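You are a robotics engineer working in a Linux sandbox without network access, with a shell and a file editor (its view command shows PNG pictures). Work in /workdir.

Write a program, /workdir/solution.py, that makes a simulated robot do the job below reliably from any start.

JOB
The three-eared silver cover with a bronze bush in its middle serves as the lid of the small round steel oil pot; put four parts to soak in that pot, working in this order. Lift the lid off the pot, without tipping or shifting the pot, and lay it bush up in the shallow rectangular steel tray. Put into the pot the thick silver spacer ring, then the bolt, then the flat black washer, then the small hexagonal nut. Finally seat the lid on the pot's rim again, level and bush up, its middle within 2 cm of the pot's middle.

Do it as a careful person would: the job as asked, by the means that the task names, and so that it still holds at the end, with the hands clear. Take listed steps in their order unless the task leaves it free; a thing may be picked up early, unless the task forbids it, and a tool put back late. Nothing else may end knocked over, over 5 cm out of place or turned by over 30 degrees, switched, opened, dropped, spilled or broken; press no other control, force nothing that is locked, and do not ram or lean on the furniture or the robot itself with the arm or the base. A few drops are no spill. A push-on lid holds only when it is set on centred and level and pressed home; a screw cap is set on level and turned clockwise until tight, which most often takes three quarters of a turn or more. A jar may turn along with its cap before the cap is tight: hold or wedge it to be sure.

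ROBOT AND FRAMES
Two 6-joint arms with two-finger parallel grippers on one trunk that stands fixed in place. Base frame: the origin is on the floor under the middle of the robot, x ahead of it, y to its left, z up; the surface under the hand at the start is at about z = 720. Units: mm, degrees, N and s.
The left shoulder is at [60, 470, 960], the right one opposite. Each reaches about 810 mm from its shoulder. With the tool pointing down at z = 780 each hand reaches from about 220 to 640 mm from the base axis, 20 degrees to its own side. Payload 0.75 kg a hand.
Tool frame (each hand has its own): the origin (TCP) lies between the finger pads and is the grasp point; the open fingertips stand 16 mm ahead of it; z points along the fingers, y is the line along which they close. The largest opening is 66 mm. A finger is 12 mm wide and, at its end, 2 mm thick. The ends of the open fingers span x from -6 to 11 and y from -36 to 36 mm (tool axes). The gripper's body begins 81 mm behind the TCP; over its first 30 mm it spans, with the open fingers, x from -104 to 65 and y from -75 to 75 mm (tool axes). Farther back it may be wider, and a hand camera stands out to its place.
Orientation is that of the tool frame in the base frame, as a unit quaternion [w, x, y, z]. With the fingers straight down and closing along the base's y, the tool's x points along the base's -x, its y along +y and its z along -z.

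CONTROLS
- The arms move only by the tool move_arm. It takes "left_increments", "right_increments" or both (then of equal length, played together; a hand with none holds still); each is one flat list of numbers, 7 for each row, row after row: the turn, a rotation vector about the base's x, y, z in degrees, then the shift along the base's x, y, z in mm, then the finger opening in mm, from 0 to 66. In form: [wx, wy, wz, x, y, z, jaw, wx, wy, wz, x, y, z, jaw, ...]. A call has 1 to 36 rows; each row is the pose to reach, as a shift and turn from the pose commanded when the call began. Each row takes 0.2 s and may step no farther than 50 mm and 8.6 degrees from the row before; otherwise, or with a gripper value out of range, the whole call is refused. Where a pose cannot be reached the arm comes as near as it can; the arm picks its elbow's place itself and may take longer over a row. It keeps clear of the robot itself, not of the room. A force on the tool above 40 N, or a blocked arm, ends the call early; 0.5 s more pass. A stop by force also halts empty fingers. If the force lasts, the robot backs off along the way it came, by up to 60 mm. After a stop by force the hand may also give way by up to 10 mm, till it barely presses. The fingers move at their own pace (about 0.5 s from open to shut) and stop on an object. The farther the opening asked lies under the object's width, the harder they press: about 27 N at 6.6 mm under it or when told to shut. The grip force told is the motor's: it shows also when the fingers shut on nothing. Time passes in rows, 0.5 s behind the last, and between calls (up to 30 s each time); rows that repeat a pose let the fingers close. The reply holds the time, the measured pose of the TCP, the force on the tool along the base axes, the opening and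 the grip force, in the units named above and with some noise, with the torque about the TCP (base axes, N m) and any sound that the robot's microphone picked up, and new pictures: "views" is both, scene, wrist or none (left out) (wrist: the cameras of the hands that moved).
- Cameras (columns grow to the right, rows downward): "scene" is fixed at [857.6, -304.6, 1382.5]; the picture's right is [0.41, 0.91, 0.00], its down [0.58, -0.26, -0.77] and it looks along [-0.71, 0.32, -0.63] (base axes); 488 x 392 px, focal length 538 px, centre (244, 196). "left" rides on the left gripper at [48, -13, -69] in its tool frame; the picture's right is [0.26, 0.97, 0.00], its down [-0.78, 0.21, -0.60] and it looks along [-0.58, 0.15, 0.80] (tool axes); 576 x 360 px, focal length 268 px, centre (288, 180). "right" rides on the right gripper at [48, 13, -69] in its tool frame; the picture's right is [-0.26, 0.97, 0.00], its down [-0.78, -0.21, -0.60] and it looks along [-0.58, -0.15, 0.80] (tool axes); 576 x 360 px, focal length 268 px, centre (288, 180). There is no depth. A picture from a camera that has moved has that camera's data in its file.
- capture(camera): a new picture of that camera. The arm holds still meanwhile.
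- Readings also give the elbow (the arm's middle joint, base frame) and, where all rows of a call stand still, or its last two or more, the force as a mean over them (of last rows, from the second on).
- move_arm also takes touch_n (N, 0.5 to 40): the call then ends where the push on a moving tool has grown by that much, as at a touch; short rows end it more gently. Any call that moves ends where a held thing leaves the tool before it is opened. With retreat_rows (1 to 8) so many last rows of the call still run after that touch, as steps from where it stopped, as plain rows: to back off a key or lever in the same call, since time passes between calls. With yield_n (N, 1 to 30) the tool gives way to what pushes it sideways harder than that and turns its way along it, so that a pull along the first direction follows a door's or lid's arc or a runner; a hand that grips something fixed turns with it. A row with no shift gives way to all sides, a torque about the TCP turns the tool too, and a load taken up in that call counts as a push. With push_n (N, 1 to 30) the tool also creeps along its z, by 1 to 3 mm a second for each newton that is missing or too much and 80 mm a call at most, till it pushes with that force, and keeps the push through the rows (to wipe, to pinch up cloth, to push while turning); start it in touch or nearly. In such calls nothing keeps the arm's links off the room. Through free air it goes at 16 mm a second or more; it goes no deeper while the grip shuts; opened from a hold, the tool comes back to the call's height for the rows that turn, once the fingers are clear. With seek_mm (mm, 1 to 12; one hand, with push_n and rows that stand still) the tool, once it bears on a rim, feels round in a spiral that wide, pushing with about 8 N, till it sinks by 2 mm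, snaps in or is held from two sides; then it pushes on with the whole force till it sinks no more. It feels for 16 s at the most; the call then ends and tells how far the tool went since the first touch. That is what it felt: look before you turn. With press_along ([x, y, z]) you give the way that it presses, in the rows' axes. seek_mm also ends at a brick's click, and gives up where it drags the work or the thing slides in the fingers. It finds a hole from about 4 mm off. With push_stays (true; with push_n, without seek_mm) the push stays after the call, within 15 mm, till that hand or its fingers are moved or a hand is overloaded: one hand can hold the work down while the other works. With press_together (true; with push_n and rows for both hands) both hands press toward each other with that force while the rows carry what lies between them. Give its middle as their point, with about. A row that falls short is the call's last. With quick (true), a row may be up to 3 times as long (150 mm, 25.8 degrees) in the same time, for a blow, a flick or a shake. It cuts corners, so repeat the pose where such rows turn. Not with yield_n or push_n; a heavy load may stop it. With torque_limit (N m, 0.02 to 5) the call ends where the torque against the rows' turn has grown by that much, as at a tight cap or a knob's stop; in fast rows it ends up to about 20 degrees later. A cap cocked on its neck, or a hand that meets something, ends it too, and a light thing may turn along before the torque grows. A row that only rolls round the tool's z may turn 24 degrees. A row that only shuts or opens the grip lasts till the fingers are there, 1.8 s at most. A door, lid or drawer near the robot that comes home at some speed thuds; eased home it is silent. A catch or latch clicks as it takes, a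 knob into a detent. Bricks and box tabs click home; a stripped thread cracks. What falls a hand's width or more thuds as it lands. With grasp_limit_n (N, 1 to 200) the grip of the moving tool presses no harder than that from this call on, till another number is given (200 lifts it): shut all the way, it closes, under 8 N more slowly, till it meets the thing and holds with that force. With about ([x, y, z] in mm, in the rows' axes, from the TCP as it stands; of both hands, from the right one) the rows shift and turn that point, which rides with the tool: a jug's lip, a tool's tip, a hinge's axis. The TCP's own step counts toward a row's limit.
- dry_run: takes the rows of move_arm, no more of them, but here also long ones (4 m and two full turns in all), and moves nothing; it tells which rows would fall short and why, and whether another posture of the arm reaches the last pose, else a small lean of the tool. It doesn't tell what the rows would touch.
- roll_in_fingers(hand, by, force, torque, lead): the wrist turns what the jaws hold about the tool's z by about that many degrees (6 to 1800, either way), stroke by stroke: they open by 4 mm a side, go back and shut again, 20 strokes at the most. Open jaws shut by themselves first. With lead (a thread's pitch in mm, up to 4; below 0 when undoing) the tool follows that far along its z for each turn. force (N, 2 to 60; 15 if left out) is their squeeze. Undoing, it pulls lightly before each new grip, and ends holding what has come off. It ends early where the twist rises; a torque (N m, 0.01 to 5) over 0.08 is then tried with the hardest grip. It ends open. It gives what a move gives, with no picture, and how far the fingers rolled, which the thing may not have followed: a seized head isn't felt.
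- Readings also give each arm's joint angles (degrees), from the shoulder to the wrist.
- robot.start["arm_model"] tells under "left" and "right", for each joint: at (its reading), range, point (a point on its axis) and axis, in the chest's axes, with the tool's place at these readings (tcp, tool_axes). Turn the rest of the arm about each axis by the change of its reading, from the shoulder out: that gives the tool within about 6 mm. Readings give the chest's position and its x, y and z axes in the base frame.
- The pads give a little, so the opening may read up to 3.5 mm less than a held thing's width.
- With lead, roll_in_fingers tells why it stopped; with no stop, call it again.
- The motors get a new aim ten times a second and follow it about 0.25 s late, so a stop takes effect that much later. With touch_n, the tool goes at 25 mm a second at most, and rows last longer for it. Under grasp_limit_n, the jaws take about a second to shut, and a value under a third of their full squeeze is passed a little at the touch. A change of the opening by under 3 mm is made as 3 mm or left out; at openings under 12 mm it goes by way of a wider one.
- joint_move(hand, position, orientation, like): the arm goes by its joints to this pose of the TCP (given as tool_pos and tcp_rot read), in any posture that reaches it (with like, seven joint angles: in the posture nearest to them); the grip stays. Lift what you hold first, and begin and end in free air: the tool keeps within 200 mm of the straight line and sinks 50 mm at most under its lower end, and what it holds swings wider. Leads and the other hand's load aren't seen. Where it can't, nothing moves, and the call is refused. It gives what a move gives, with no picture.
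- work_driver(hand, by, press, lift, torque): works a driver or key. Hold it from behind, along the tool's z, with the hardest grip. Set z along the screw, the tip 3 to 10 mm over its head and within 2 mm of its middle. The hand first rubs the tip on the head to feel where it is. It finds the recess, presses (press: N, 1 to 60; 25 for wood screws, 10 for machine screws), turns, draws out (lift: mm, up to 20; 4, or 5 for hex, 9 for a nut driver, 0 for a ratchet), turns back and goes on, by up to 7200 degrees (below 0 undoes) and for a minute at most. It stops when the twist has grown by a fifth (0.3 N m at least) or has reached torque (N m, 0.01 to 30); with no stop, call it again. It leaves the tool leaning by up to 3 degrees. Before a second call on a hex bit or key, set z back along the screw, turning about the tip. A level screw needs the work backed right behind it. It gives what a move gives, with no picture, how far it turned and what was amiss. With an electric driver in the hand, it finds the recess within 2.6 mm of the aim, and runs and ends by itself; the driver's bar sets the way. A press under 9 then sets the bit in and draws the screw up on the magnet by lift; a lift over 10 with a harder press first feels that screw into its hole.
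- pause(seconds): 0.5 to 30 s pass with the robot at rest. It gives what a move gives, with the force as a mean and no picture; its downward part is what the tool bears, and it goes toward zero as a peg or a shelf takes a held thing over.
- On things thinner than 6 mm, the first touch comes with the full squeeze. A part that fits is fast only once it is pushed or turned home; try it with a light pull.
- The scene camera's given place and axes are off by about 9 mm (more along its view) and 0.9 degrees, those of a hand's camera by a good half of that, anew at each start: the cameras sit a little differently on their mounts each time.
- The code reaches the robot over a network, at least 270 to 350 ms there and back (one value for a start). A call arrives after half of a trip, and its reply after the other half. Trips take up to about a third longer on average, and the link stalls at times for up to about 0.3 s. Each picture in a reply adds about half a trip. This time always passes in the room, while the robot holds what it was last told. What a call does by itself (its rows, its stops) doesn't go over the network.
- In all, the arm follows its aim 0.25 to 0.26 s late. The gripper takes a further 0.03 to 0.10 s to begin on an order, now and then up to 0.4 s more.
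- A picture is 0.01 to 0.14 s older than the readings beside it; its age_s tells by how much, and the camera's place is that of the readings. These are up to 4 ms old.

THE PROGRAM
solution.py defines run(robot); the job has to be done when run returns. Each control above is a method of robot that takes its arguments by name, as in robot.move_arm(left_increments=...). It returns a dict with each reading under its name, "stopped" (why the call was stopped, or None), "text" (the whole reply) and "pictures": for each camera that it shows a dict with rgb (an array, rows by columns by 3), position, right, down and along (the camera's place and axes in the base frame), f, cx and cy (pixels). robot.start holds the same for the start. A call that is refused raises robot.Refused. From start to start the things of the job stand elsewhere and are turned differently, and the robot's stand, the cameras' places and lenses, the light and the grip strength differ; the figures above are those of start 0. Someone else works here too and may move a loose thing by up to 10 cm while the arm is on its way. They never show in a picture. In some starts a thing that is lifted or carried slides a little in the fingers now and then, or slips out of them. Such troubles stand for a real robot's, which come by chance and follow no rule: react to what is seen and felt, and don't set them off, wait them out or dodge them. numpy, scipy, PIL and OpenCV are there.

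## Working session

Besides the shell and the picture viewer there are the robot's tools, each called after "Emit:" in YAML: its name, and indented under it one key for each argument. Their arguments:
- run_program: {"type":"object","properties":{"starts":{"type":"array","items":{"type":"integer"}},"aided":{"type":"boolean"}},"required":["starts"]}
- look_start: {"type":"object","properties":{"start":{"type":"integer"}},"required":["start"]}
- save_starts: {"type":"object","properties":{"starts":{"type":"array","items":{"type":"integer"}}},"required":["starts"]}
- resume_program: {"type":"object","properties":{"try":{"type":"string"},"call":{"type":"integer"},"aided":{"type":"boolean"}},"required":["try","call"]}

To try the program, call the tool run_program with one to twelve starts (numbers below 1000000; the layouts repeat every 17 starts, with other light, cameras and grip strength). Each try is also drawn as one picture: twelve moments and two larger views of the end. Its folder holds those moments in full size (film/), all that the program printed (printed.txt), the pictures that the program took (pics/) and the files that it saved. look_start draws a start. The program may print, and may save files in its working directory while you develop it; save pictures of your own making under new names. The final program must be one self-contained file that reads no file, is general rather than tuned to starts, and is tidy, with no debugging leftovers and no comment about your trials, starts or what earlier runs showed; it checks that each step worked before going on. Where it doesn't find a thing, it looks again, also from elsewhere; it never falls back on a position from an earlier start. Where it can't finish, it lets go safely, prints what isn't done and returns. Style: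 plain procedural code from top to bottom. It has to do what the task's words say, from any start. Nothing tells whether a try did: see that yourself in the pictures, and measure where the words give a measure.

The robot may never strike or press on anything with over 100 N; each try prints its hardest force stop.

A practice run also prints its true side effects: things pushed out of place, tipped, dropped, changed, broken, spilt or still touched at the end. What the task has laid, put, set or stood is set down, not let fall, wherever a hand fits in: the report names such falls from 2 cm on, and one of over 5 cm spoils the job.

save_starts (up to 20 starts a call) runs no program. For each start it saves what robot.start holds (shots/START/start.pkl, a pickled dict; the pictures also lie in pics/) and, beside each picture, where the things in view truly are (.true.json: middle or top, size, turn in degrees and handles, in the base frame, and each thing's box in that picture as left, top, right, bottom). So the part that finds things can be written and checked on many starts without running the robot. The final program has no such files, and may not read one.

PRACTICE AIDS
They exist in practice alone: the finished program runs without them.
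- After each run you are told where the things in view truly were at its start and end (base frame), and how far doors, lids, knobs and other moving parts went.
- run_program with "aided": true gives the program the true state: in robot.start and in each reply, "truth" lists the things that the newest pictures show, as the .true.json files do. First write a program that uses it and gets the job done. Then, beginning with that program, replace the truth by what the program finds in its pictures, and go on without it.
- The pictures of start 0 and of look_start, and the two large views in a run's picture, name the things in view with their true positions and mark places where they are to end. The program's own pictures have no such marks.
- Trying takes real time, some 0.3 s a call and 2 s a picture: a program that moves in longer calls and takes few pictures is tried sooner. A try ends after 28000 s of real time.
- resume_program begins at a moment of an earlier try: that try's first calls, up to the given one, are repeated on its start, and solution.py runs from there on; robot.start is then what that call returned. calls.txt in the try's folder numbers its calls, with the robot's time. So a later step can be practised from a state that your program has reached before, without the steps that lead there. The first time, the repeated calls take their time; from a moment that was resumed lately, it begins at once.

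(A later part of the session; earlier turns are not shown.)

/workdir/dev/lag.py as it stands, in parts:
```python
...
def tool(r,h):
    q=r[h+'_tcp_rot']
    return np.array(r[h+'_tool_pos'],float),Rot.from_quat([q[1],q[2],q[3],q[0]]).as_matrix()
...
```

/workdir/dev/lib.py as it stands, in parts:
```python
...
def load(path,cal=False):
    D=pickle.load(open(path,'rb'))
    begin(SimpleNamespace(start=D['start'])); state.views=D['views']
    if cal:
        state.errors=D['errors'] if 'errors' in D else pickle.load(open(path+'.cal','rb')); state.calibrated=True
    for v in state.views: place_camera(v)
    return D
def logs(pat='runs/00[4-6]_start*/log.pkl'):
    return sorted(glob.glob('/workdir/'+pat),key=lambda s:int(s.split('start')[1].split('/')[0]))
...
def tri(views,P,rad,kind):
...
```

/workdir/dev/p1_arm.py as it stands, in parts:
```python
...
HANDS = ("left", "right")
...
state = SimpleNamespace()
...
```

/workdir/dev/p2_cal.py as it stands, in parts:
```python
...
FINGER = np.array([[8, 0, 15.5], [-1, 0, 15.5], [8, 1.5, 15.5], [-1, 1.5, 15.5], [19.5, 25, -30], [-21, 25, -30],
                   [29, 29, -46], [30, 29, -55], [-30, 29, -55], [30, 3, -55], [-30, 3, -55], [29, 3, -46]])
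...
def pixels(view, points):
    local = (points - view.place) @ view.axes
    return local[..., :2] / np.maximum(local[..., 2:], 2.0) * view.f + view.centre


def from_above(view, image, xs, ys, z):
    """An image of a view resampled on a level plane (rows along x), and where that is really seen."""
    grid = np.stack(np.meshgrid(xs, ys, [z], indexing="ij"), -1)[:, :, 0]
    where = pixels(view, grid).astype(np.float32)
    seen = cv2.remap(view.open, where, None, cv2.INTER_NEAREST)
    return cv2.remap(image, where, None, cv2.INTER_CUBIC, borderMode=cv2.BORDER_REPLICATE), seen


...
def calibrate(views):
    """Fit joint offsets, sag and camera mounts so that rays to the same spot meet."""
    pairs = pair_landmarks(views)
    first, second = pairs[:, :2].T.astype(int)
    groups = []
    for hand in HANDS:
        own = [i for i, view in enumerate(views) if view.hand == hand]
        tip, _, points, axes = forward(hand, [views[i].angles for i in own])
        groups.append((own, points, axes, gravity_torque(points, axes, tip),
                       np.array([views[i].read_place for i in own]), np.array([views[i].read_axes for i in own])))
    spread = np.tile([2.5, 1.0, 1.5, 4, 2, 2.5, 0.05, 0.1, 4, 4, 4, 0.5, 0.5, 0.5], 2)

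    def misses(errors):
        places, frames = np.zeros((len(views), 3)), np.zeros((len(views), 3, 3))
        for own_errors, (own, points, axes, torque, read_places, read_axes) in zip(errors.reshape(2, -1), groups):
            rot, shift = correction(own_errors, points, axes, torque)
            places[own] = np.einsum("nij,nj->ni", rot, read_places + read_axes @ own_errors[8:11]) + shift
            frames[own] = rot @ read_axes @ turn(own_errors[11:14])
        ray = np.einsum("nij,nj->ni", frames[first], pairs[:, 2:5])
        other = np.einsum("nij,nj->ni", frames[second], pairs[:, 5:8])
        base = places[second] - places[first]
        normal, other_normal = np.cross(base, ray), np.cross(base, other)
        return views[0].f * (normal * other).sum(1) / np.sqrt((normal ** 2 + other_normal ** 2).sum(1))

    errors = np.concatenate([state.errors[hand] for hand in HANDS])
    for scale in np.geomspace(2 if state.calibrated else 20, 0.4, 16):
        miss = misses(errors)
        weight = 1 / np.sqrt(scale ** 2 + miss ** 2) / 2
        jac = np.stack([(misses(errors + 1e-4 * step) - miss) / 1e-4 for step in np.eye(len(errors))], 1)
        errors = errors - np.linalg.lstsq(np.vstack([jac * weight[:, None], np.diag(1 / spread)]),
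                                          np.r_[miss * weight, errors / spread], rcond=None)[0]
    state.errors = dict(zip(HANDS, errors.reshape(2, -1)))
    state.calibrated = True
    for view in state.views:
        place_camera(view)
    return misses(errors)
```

View /workdir/runs/006_start14/film.png

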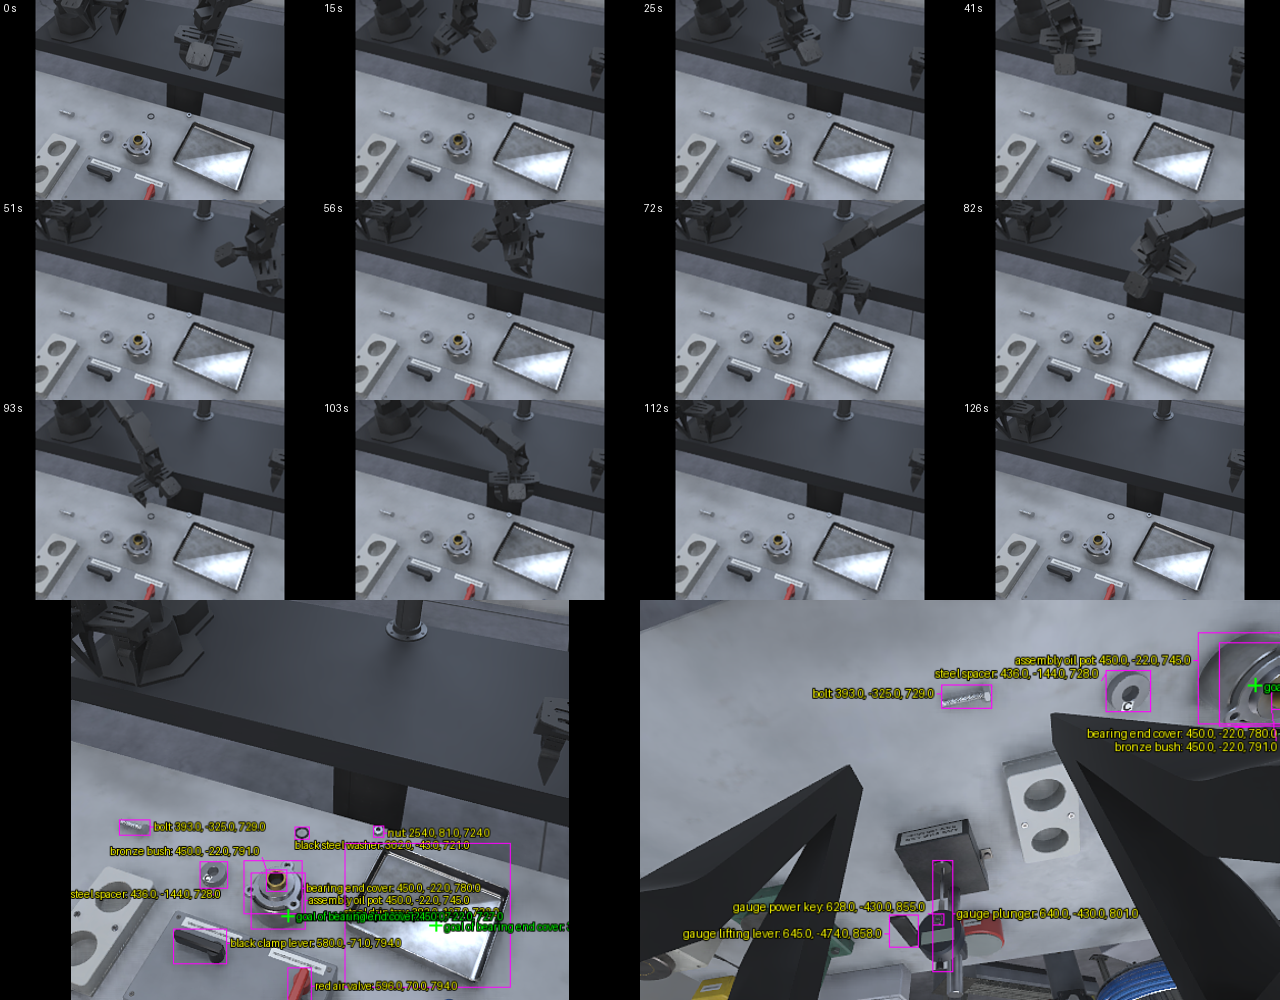

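```bash
cd /workdir && python3 - <<'E'
exec(open('/workdir/dev/lib.py').read())
for f in logs():
    D=load(f)
    for v in state.views:
        if v.tag in('bearing end cover','nut'): print(f[14:-8],v.hand[0],v.tag[:3],v.angles,v.read_tool[0])
E
tail -14 runs/006_start14/calls.txt
```

```text
004_start0 r nut [66.7 59.8 39.6  0.1 79.8 46.5] [292.   70.1 810.8]
004_start0 r bea [51.5 47.7 55.2  0.5 78.9 -0.3] [400.1 -39.6 851.6]
004_start0 l nut [59.8 32.5 91.3  0.4 55.2 39.7] [293.   67.5 815.1]
004_start0 l bea [55.9 56.6 35.   1.2 80.  -0.6] [400.  -39.3 869.6]
005_start1 r nut [65.3 41.8 74.7  0.4 62.9 44.8] [274.5  -2.1 809.8]
005_start1 r bea [53.8 56.6 35.2  0.8 88.9  0.1] [401.2   0.3 866.9]
005_start1 l nut [65.7 42.5 72.9  0.2 64.  45.7] [273.3  -4.  812.2]
005_start1 l bea [53.8 56.1 35.3  0.8 88.6 -0.1] [401.7  -1.3 871.1]
005_start2 r nut [58.5 34.4 88.   1.2 57.3 -0.8] [304.5 -65.  813. ]
005_start2 r bea [58.3 46.3 54.7  1.1 79.6 -0.6] [346.1   0.4 866.8]
005_start2 l nut [65.2 57.9 43.5  0.9 75.6 -0.5] [304.8 -67.4 810.6]
005_start2 l bea [58.5 48.3 54.1  0.9 79.7 -0.3] [344.4  -0.4 851.1]
005_start3 r nut [64.6 43.7 70.9 -0.2 64.9 44.5] [286.3   3.8 810.9]
005_start3 r bea [51.9 46.6 53.6  0.5 79.6 -0.1] [401.4 -32.3 869.4]
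005_start3 l nut [64.1 42.2 73.5  0.2 63.4 43.9] [286.5   2.9 812.7]
005_start3 l bea [56.  60.3 27.6  0.8 86.2 -0.1] [399.4 -37.3 868.8]
005_start4 r nut [ 48.   21.1 113.    0.4  45.1  -0.6] [ 315.4 -185.2  810.4]
005_start4 r bea [48.3 37.4 71.3  0.3 71.4 -0.2] [400.6 -86.1 865.7]
005_start4 l nut [68.3 63.3 39.   2.  45.  -1.8] [ 312.7 -178.1  809.2]
005_start4 l bea [58.1 59.2 33.8  1.4 70.6 -0.9] [396.3 -79.4 854.9]
005_start5 r nut [58.  35.3 87.2  0.5 57.3 -0.4] [311.2 -65.9 809.6]
005_start5 r bea [50.9 43.5 59.9  0.4 77.  -0.7] [400.1 -50.  867.5]
005_start5 l nut [64.8 58.2 42.4  1.1 76.5 -0.5] [309.1 -66.5 813.1]
005_start5 l bea [56.6 59.2 29.4  1.3 82.7 -0.5] [397.2 -48.6 872.3]
005_start6 r nut [59.6 58.1 43.6  0.7 75.1 -0.1] [356.7  41.2 807.6]
005_start6 r bea [52.5 50.8 49.3  0.7 81.8 -0.4] [398.  -25.1 850.6]
005_start6 l nut [55.1 43.8 70.4  0.9 65.4 -0.5] [358.5  37.  813. ]
005_start6 l bea [55.2 55.6 36.9  0.8 81.6 -0.4] [400.9 -25.9 868.7]
005_start7 r nut [ 60.8  28.3 100.3  -0.5  50.8  41. ] [271.7 -94.6 809. ]
005_start7 r bea [60.1 44.1 59.2  0.4 77.1  0. ] [329.4   0.5 865.3]
005_start7 l nut [71.3 59.8 39.7 -4.2 76.4 51.7] [266.2 -93.4 811.8]
005_start7 l bea [60.  44.2 60.3  1.  77.1 -0.5] [325.7   3.6 859.3]
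005_start8 r nut [ 74.6  60.1  39.9 -10.1  72.7  56.6] [254.9 109.9 810.5]
005_start8 r bea [62.  60.4 27.1  1.  92.6 -0.1] [333.6  52.5 869.8]
005_start8 l nut [ 61.1  25.2 105.5   0.   48.8  41. ] [258.6 110.8 810.4]
005_start8 l bea [56.9 34.7 75.3  0.6 70.   0. ] [332.6  49.  870.4]
006_start9 r nut [ 59.7  27.9 100.5  -0.1  50.8  39.6] [277.9 -98.1 811.4]
006_start9 r bea [50.4 41.1 64.2  0.2 74.9  0.2] [397.8 -60.8 867.5]
006_start9 l nut [71.4 58.5 42.2 -7.1 72.9 53.1] [275.  -94.8 812.9]
006_start9 l bea [64.4 56.7 35.1 -3.4 80.8 24.8] [333.8 -74.2 867.7]
006_start10 r nut [58.8 59.4 41.6  1.1 64.2 -0.6] [385.5  74.4 811.6]
006_start10 r bea [50.2 60.1 31.4  1.1 65.2 -0.9] [484.7  46.4 866.2]
006_start10 l nut [50.  41.7 74.2  1.  63.8 -0.5] [388.8  74.  813.5]
006_start10 l bea [44.4 55.5 37.2  1.  81.7 -0.7] [486.9  47.9 868.5]
006_start11 r nut [44.7 45.3 68.   0.6 66.5 -0.5] [436.2 -95.3 809.7]
006_start11 r bea [43.7 58.8 30.3  0.7 84.6 -0.3] [498.8 -47.2 870.5]
006_start11 l nut [56.2 60.9 42.   1.5 50.2 -0.9] [432.  -92.4 809.3]
006_start11 l bea [49.5 59.9 35.1  1.3 59.8 -0.9] [493.8 -45.  851.9]
006_start12 r nut [50.7 29.2 98.1  0.5 52.2 -0.7] [ 337.4 -129.6  811.7]
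006_start12 r bea [50.9 43.5 59.9  0.5 76.9 -0.4] [399.8 -49.6 867.8]
006_start12 l nut [65.  60.  42.   1.2 56.9 -1. ] [ 333.3 -125.   810.1]
006_start12 l bea [56.5 59.2 29.8  1.2 82.1 -0.5] [398.2 -48.5 870.7]
006_start13 r nut [56.5 62.  45.   2.6 34.2 -2.4] [445.3 120.6 805.8]
006_start13 r bea [46.8 61.5 30.   1.4 62.2 -0.9] [523.2  28.7 864.6]
006_start13 l nut [41.  43.1 72.3  0.5 64.4 -0.3] [451.6 127.8 810. ]
006_start13 l bea [42.7 59.4 30.7  0.4 74.9 -0.2] [530.   35.2 868.1]
006_start14 r nut [70.2 58.5 42.   0.1 79.  50.3] [258.   79.3 811.6]
006_start14 r bea [68.4 55.9 36.1 -0.1 89.5 44.5] [272.2  65.7 868.6]
006_start14 l nut [62.6 28.9 98.7  0.9 52.1 42.3] [258.5  81.6 811.6]
006_start14 l bea [51.3 59.2 30.2  0.9 79.5  0. ] [449.3 -21.  868.9]
006_start15 r nut [62.9 39.3 79.2  0.  61.  42.6] [288.7 -23.6 811.6]
006_start15 r bea [58.2 46.1 54.4  0.9 79.2 -0.5] [349.6   1.8 871. ]
006_start15 l nut [64.8 47.7 63.2  0.6 68.6 44.7] [289.8 -22.8 811.5]
006_start15 l bea [58.  46.4 54.2  1.2 79.7 -0.4] [349.7  -0.2 869.3]
006_start16 r nut [60.3 59.2 42.2  1.  69.9 -0.3] [360.8  63.6 806.3]
006_start16 r bea [42.5 57.8 34.7  1.2 66.9 -0.9] [540.9 -24.5 869.1]
006_start16 l nut [52.8 40.5 77.   1.  62.5 -0.8] [363.7  64.5 811.2]
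006_start16 l bea [45.4 61.5 29.7  1.1 62.4 -0.8] [535.5 -17.5 865.7]
53 103.2 s move_arm
54 103.5 s capture
55 105.3 s move_arm
56 106.6 s move_arm
57 106.9 s capture
58 108.5 s move_arm
59 112.1 s move_arm
60 115.8 s move_arm
61 116.1 s capture
62 117.8 s move_arm
63 120.7 s move_arm
64 121.0 s capture
65 122.3 s move_arm
66 125.7 s move_arm
```

```bash
cd /workdir
python3 - <<'E'
s=open('/workdir/dev/p2_cal.py').read()
s=s.replace("0.05, 0.1, 4, 4, 4, 0.5","0.05, 0.1, 4, 4, 8, 0.5")
s=s.replace("""    for scale in np.geomspace(2 if state.calibrated else 20, 0.4, 16):
        miss = misses(errors)
        weight = 1 / np.sqrt(scale ** 2 + miss ** 2) / 2
""","""    for scale in np.geomspace(3 if state.calibrated else 20, 0.5, 16):
        miss = misses(errors)
        weight = 0.6 * (scale / (scale ** 2 + miss ** 2) if state.calibrated else 1 / np.hypot(scale, miss))
""")
open('/workdir/dev/p2_cal.py','w').write(s)
E
cat > dev/t_cal.py <<'E'
exec(open('/workdir/dev/lib.py').read())
def job(f):
    cv2.setNumThreads(1)
    D=load(f); t=time.time()
    V=[v for v in state.views if v.tag=='survey']
    m=calibrate(V); m=calibrate(V)
    pickle.dump(state.errors,open(f+'.cal','wb'))
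    T=D['truth']
    s='%s %d in %.2f t %.0f'%(f[14:-8],len(m),(abs(m)<1).mean(),time.time()-t)
    s+=' washer %s bush %s'%(tri(V,np.r_[T['black steel washer']['centre'][:2],722.5],(9.3,12.5),'dark'),tri(V,np.r_[T['bronze bush']['centre'][:2],801.],(10,14),'gold'))
    for h in HANDS: s+='\n   %s %s'%(h[0],state.errors[h])
    return s
from multiprocessing import Pool
with Pool(2) as p:
    for s in p.imap(job,logs()): print(s,flush=True)
E
OMP_NUM_THREADS=1 OPENBLAS_NUM_THREADS=1 python3 dev/t_cal.py
```

```text
004_start0 2453 in 0.59 t 11 washer [-4.04 -0.83 -2.85] bush [-1.79 -3.18 -3.17]
   l [-0.69 -0.17  0.03  3.75 -0.81 -0.31  0.02  0.    4.36  1.61  6.71 -0.18 -0.05 -0.1 ]
   r [-2.21 -0.97  0.94  4.78  0.69 -2.1   0.05  0.01 -4.3   0.5   2.12  0.16 -0.23 -0.19]
005_start1 2959 in 0.64 t 12 washer None bush [-5.66  0.39 -0.86]
   l [-0.36 -0.26  0.24  0.51  2.22  0.54 -0.   -0.01 -4.49  0.82  8.52 -0.03 -0.38 -0.24]
   r [ 0.01 -0.39 -0.09  0.66  1.22 -0.44  0.01  0.01  0.26  3.14 10.03 -0.2  -0.01 -0.03]
005_start2 2629 in 0.64 t 10 washer [ 3.33  2.75 -1.9 ] bush [ 3.53  2.57 -3.68]
   l [ 1.22  0.9  -0.39 -3.87 -1.24  0.92 -0.02  0.01  5.11 -1.17  3.63  0.44  0.17 -0.02]
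   r [-1.18  0.1   0.02  3.37 -1.1   3.25  0.    0.   -0.36  0.89 -4.84  0.01 -0.08  0.11]
005_start3 3553 in 0.65 t 12 washer [ 4.65 -2.21 -2.63] bush [ 4.43 -2.08 -3.42]
   l [ 0.09 -0.01  0.18  0.2  -1.82  0.03 -0.02  0.03 -0.27  3.36  7.19 -0.49  0.32  0.24]
   r [  0.83   0.32  -0.21  -2.7   -1.16  -1.3   -0.03   0.01   0.66  -4.81 -15.85  -0.     0.32   0.15]
005_start4 2821 in 0.64 t 11 washer [ 4.65 -1.65 -2.42] bush [ 4.77 -2.26 -2.81]
   l [ 0.03  0.08 -0.22  0.72 -1.49 -1.23  0.   -0.03 -0.57  1.68 -1.88  0.05  0.35  0.33]
   r [-0.06 -0.27  0.15 -0.53 -1.19  0.4   0.    0.03  0.19  3.22 -1.34 -0.11 -0.22 -0.16]
005_start5 2063 in 0.65 t 11 washer [-1.26 -0.43  0.58] bush [-1.58 -0.93  0.98]
   l [-0.89 -0.62 -0.34  2.72  1.51  4.79  0.02 -0.01  1.88 -1.43  5.    0.71  0.13 -0.18]
   r [ 0.14 -0.69 -0.1  -0.47  0.84  1.29  0.01  0.03 -0.59  0.88 -3.72  0.32  0.32  0.32]
005_start6 3460 in 0.63 t 12 washer [3.52 0.12 1.65] bush [2.97 0.34 1.47]
   l [ 0.49 -0.31 -0.17 -1.52 -0.6   0.95  0.   -0.01  0.79  1.11  9.03 -0.07 -0.14 -0.16]
   r [-0.35 -0.32 -0.49  1.02  0.81  2.85  0.01 -0.05 -4.56  0.2  -1.95  0.23 -0.17  0.08]
005_start7 1878 in 0.65 t 12 washer [ 2.42 -1.17 -0.68] bush [ 2.37 -1.35 -2.  ]
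   l [-0.89 -0.24  0.06  2.65 -0.53 -1.03  0.01  0.   -3.75  2.14 -6.49 -0.29 -0.73 -0.42]
   r [ 0.51  0.09 -0.19 -1.45 -0.28  1.59 -0.   -0.02  1.18 -0.84  1.16 -0.41  0.07  0.11]
005_start8 3059 in 0.65 t 11 washer [ 5.06  0.05 -0.19] bush [ 4.54 -0.75 -1.14]
   l [ 0.96  0.07 -0.08 -1.63 -2.08 -0.98 -0.   -0.07  3.15  3.03  8.28  0.14  0.25  0.19]
   r [ -1.63  -0.69   0.12   3.24   0.36   4.06   0.02   0.02   3.37   0.98 -13.85   0.4   -0.06   0.1 ]
006_start9 3097 in 0.65 t 12 washer [ 3.7  -1.63  0.71] bush [ 4.92 -2.81 -0.19]
   l [ 0.97 -0.43 -0.12 -1.16 -2.33  1.57  0.04  0.03 -1.37 -0.9   0.73 -0.38  0.08 -0.01]
   r [-0.64 -0.25 -0.24  0.36  0.11  2.9   0.   -0.03  0.25  5.98  2.8  -0.25  0.37  0.41]
006_start10 1751 in 0.64 t 11 washer [-7.4   1.95 -2.89] bush [-7.52  2.33 -4.29]
   l [ 0.95  0.14  0.36 -3.25  1.97  0.88  0.   -0.02 -3.22  2.15 -0.18 -0.16 -0.41 -0.3 ]
   r [-0.25 -0.01 -0.02  1.36  1.67 -6.8   0.01  0.02  3.51  2.97  1.28 -0.33  0.12 -0.3 ]
006_start11 2079 in 0.65 t 12 washer [ 3.07 -0.5   0.62] bush [ 3.01 -1.18  0.56]
   l [  0.09  -0.36   0.09   0.45  -1.64  -4.18  -0.     0.01   7.24   1.   -10.65   0.18   0.24   0.25]
   r [-1.56 -0.28 -0.52  3.78  1.2   0.76  0.01 -0.01 -4.84  1.33  2.01  0.16 -0.39 -0.18]
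006_start12 2447 in 0.62 t 12 washer None bush [ 2.27  0.79 -0.55]
   l [-1.42 -0.51  0.07  2.87  0.74 -0.01  0.03  0.01  0.58 -2.63 -9.66 -0.04  0.06  0.03]
   r [ 1.02  0.19 -0.45 -2.07 -0.93  0.37  0.   -0.03  5.82 -1.57  2.24  0.59 -0.19 -0.22]
006_start13 2690 in 0.69 t 13 washer [ 5.45 -3.   -1.85] bush None
   l [ 0.   -0.27  0.05  1.24 -2.47  2.13  0.    0.   -0.74  1.42  3.76 -0.56 -0.21 -0.25]
   r [-0.16 -0.37  0.53 -0.79 -1.65 -1.12  0.01  0.   -3.51 -0.85 -0.04 -0.07 -0.17 -0.13]
006_start14 2699 in 0.65 t 12 washer [ 4.31  1.8  -0.88] bush [ 3.9   2.68 -1.51]
   l [-1.71 -0.38  0.03  3.48  0.32 -1.17  0.03 -0.02 -0.66 -1.27  4.28  0.19  0.42  0.39]
   r [ 0.48 -0.36 -0.    0.03 -2.26  0.34  0.04  0.03  2.75  0.76 -0.89 -0.27  0.02 -0.01]
006_start15 2603 in 0.61 t 16 washer [ 0.2  -0.85  0.93] bush [ 0.24 -0.99 -0.47]
   l [-0.42 -0.63  0.54  1.4  -1.12 -3.25  0.01  0.02  1.35 -0.69  1.66  0.2  -0.03  0.11]
   r [-0.22 -0.5  -0.04  0.39  0.5  -0.81  0.02  0.02 -1.18  0.68 -7.4   0.1   0.44  0.29]
006_start16 2405 in 0.65 t 11 washer [ 5.92  1.87 -0.9 ] bush None
   l [-1.01 -0.34  0.07  1.9  -0.48  1.37 -0.    0.02  1.    0.58 -1.33 -0.08 -0.05 -0.12]
   r [ 0.29 -0.33  0.15 -0.18 -2.11 -0.89  0.01 -0.02  2.01 -5.94 12.11  0.15 -0.12 -0.17]
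```

```bash
cd /workdir && cat > dev/t4.py <<'E'
exec(open('/workdir/dev/lib.py').read())
tiles=[]
for f in logs()[:12]:
    D=load(f,True); row=[]
    for h in HANDS:
        V=[v for v in state.views if v.hand==h]
        med=np.median([v.rgb for v in V],0).astype(np.uint8); v=V[0]
        for side in (-1,1):
            P=pixels(v,v.tcp+((FINGER[:4]+[0,v.width/2,0])*[1,side,1])@v.tool.T)
            c=P.mean(0).round().astype(int); k=4
            t=cv2.resize(med[c[1]-19:c[1]+19,c[0]-19:c[0]+19],None,fx=k,fy=k,interpolation=cv2.INTER_CUBIC)
            for p in P: cv2.circle(t,tuple((((p-c+19)+.5)*k).astype(int)),2,(255,0,0),-1)
            row.append(t)
    tiles.append(np.hstack(row))
im=np.hstack([np.vstack(tiles[:6]),np.vstack(tiles[6:])])
cv2.imwrite('m.png',im[...,::-1])
E
python3 dev/t4.py
```

```text
(no output)
```

View /workdir/m.png

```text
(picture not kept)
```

```bash
cd /workdir && cat > dev/t5.py <<'E'
exec(open('/workdir/dev/lib.py').read())
def field(v,xs,ys,z):
    g=np.log(cv2.cvtColor(v.rgb,cv2.COLOR_RGB2GRAY).astype(np.float32)+20)
    g=cv2.GaussianBlur(g,(0,0),.6)
    t,seen=from_above(v,g,xs,ys,z)
    gx=cv2.Scharr(t,-1,0,1)/32; gy=cv2.Scharr(t,-1,1,0)/32
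    c=gx+1j*gy
    d2=(xs[:,None]-v.place[0])**2+(ys[None]-v.place[1])**2+(v.place[2]-z)**2
    w=seen*((v.place[2]-z)/d2*250)**2
    return c*c/(abs(c)**2+.02**2),w,t
rows=[]
for f in [logs()[i] for i in map(int,sys.argv[1:])]:
    D=load(f,True); V=[v for v in state.views if v.tag=='survey']
    xs,ys=np.arange(200.,640),np.arange(-400.,400); row=[]
    for z in (728,):
        F=[field(v,xs,ys,z) for v in V]
        W=sum(w for _,w,_ in F)+1e-6
        E=abs(sum(a*w for a,w,_ in F))/W
        I=sum((t-np.median(t[w>0]))*w for _,w,t in F if w.any())/W
        row+=[(E*300).clip(0,255),(np.exp(I)*140).clip(0,255)]
    rows.append(np.hstack([r[::-1,::-1] for r in row]))
cv2.imwrite('m.png',np.vstack(rows).astype(np.uint8))
E
python3 dev/t5.py 2 12 16
```

```text
(no output)
```

View /workdir/m.png

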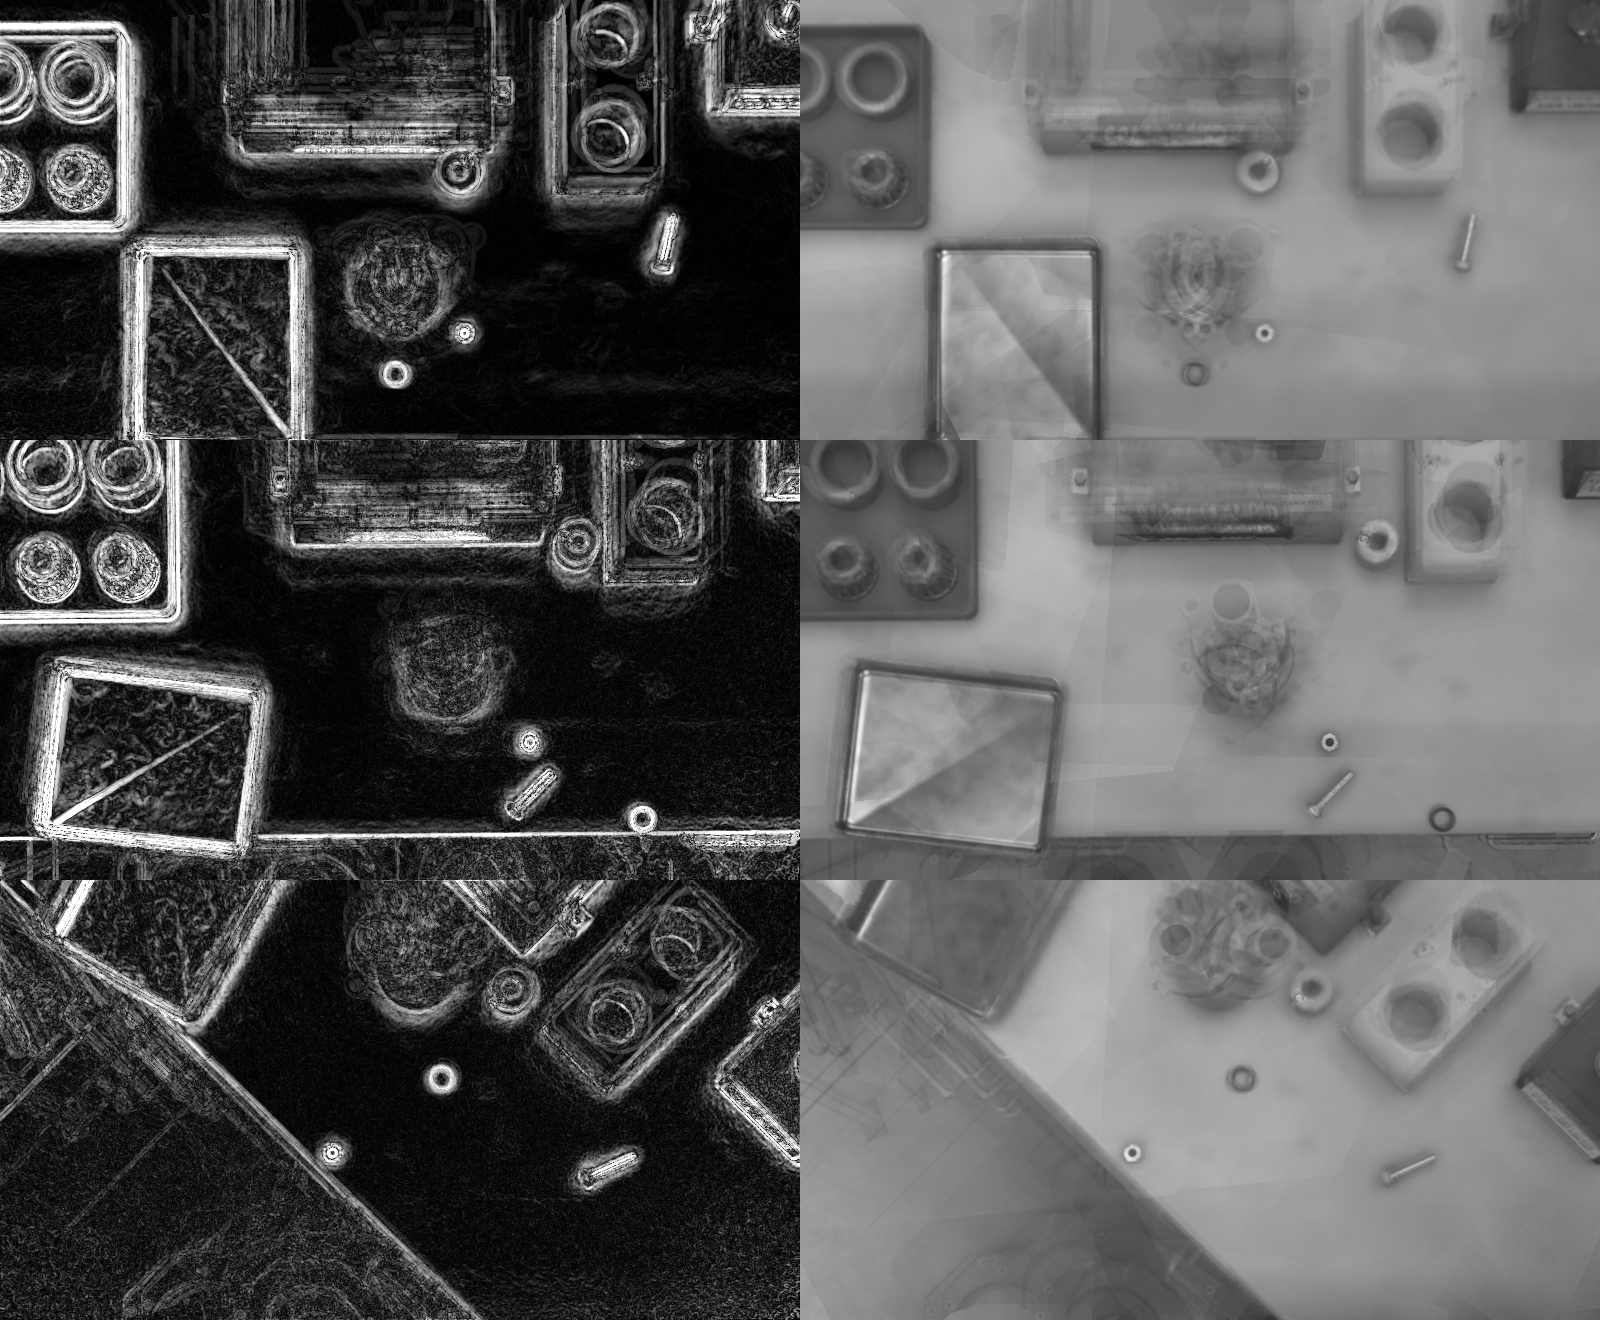

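```bash
cd /workdir && cat >> dev/lib.py <<'E'
def offset(D):
    V=[v for v in state.views if v.tag=='survey']; T=D['truth']
    o=[tri(V,np.r_[T['black steel washer']['centre'][:2],722.5],(9.3,12.5),'dark'),tri(V,np.r_[T['bronze bush']['centre'][:2],801.],(10,14),'gold')]
    return np.mean([a for a in o if a is not None],0)
def fusedrgb(V,xs,ys,z):
    S=0;W=1e-9
    for v in V:
        t,seen=from_above(v,v.rgb,xs,ys,z)
        d2=(xs[:,None]-v.place[0])**2+(ys[None]-v.place[1])**2+(v.place[2]-z)**2
        w=(seen*((v.place[2]-z)/d2*250)**2)[...,None]
        S=S+t/np.median(v.rgb[v.open>0],0)*w;W=W+w
    return (S/W*130).clip(0,255).astype(np.uint8)
E
cat > dev/t6.py <<'E'
exec(open('/workdir/dev/lib.py').read())
rows=[]
for f in [logs()[i] for i in map(int,sys.argv[1:])]:
    D=load(f,True); V=[v for v in state.views if v.tag=='survey']; T=D['truth']; o=offset(D); row=[]
    for n,z,r in (('black steel washer',722.5,20),('nut',728,20),('steel spacer',736,40),('bolt',727,40),('bearing end cover',778,60),('bearing end cover',790,60),('bearing end cover',801,60)):
        c=T[n]['centre']+o; a=np.linspace(-r,r,200)
        row.append(fusedrgb(V,c[0]+a,c[1]+a,z+o[2])[::-1,::-1])
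    rows.append(np.hstack(row))
cv2.imwrite('m.png',np.vstack(rows)[...,::-1])
E
python3 dev/t6.py 0 3 7 10 13
```

```text
(no output)
```

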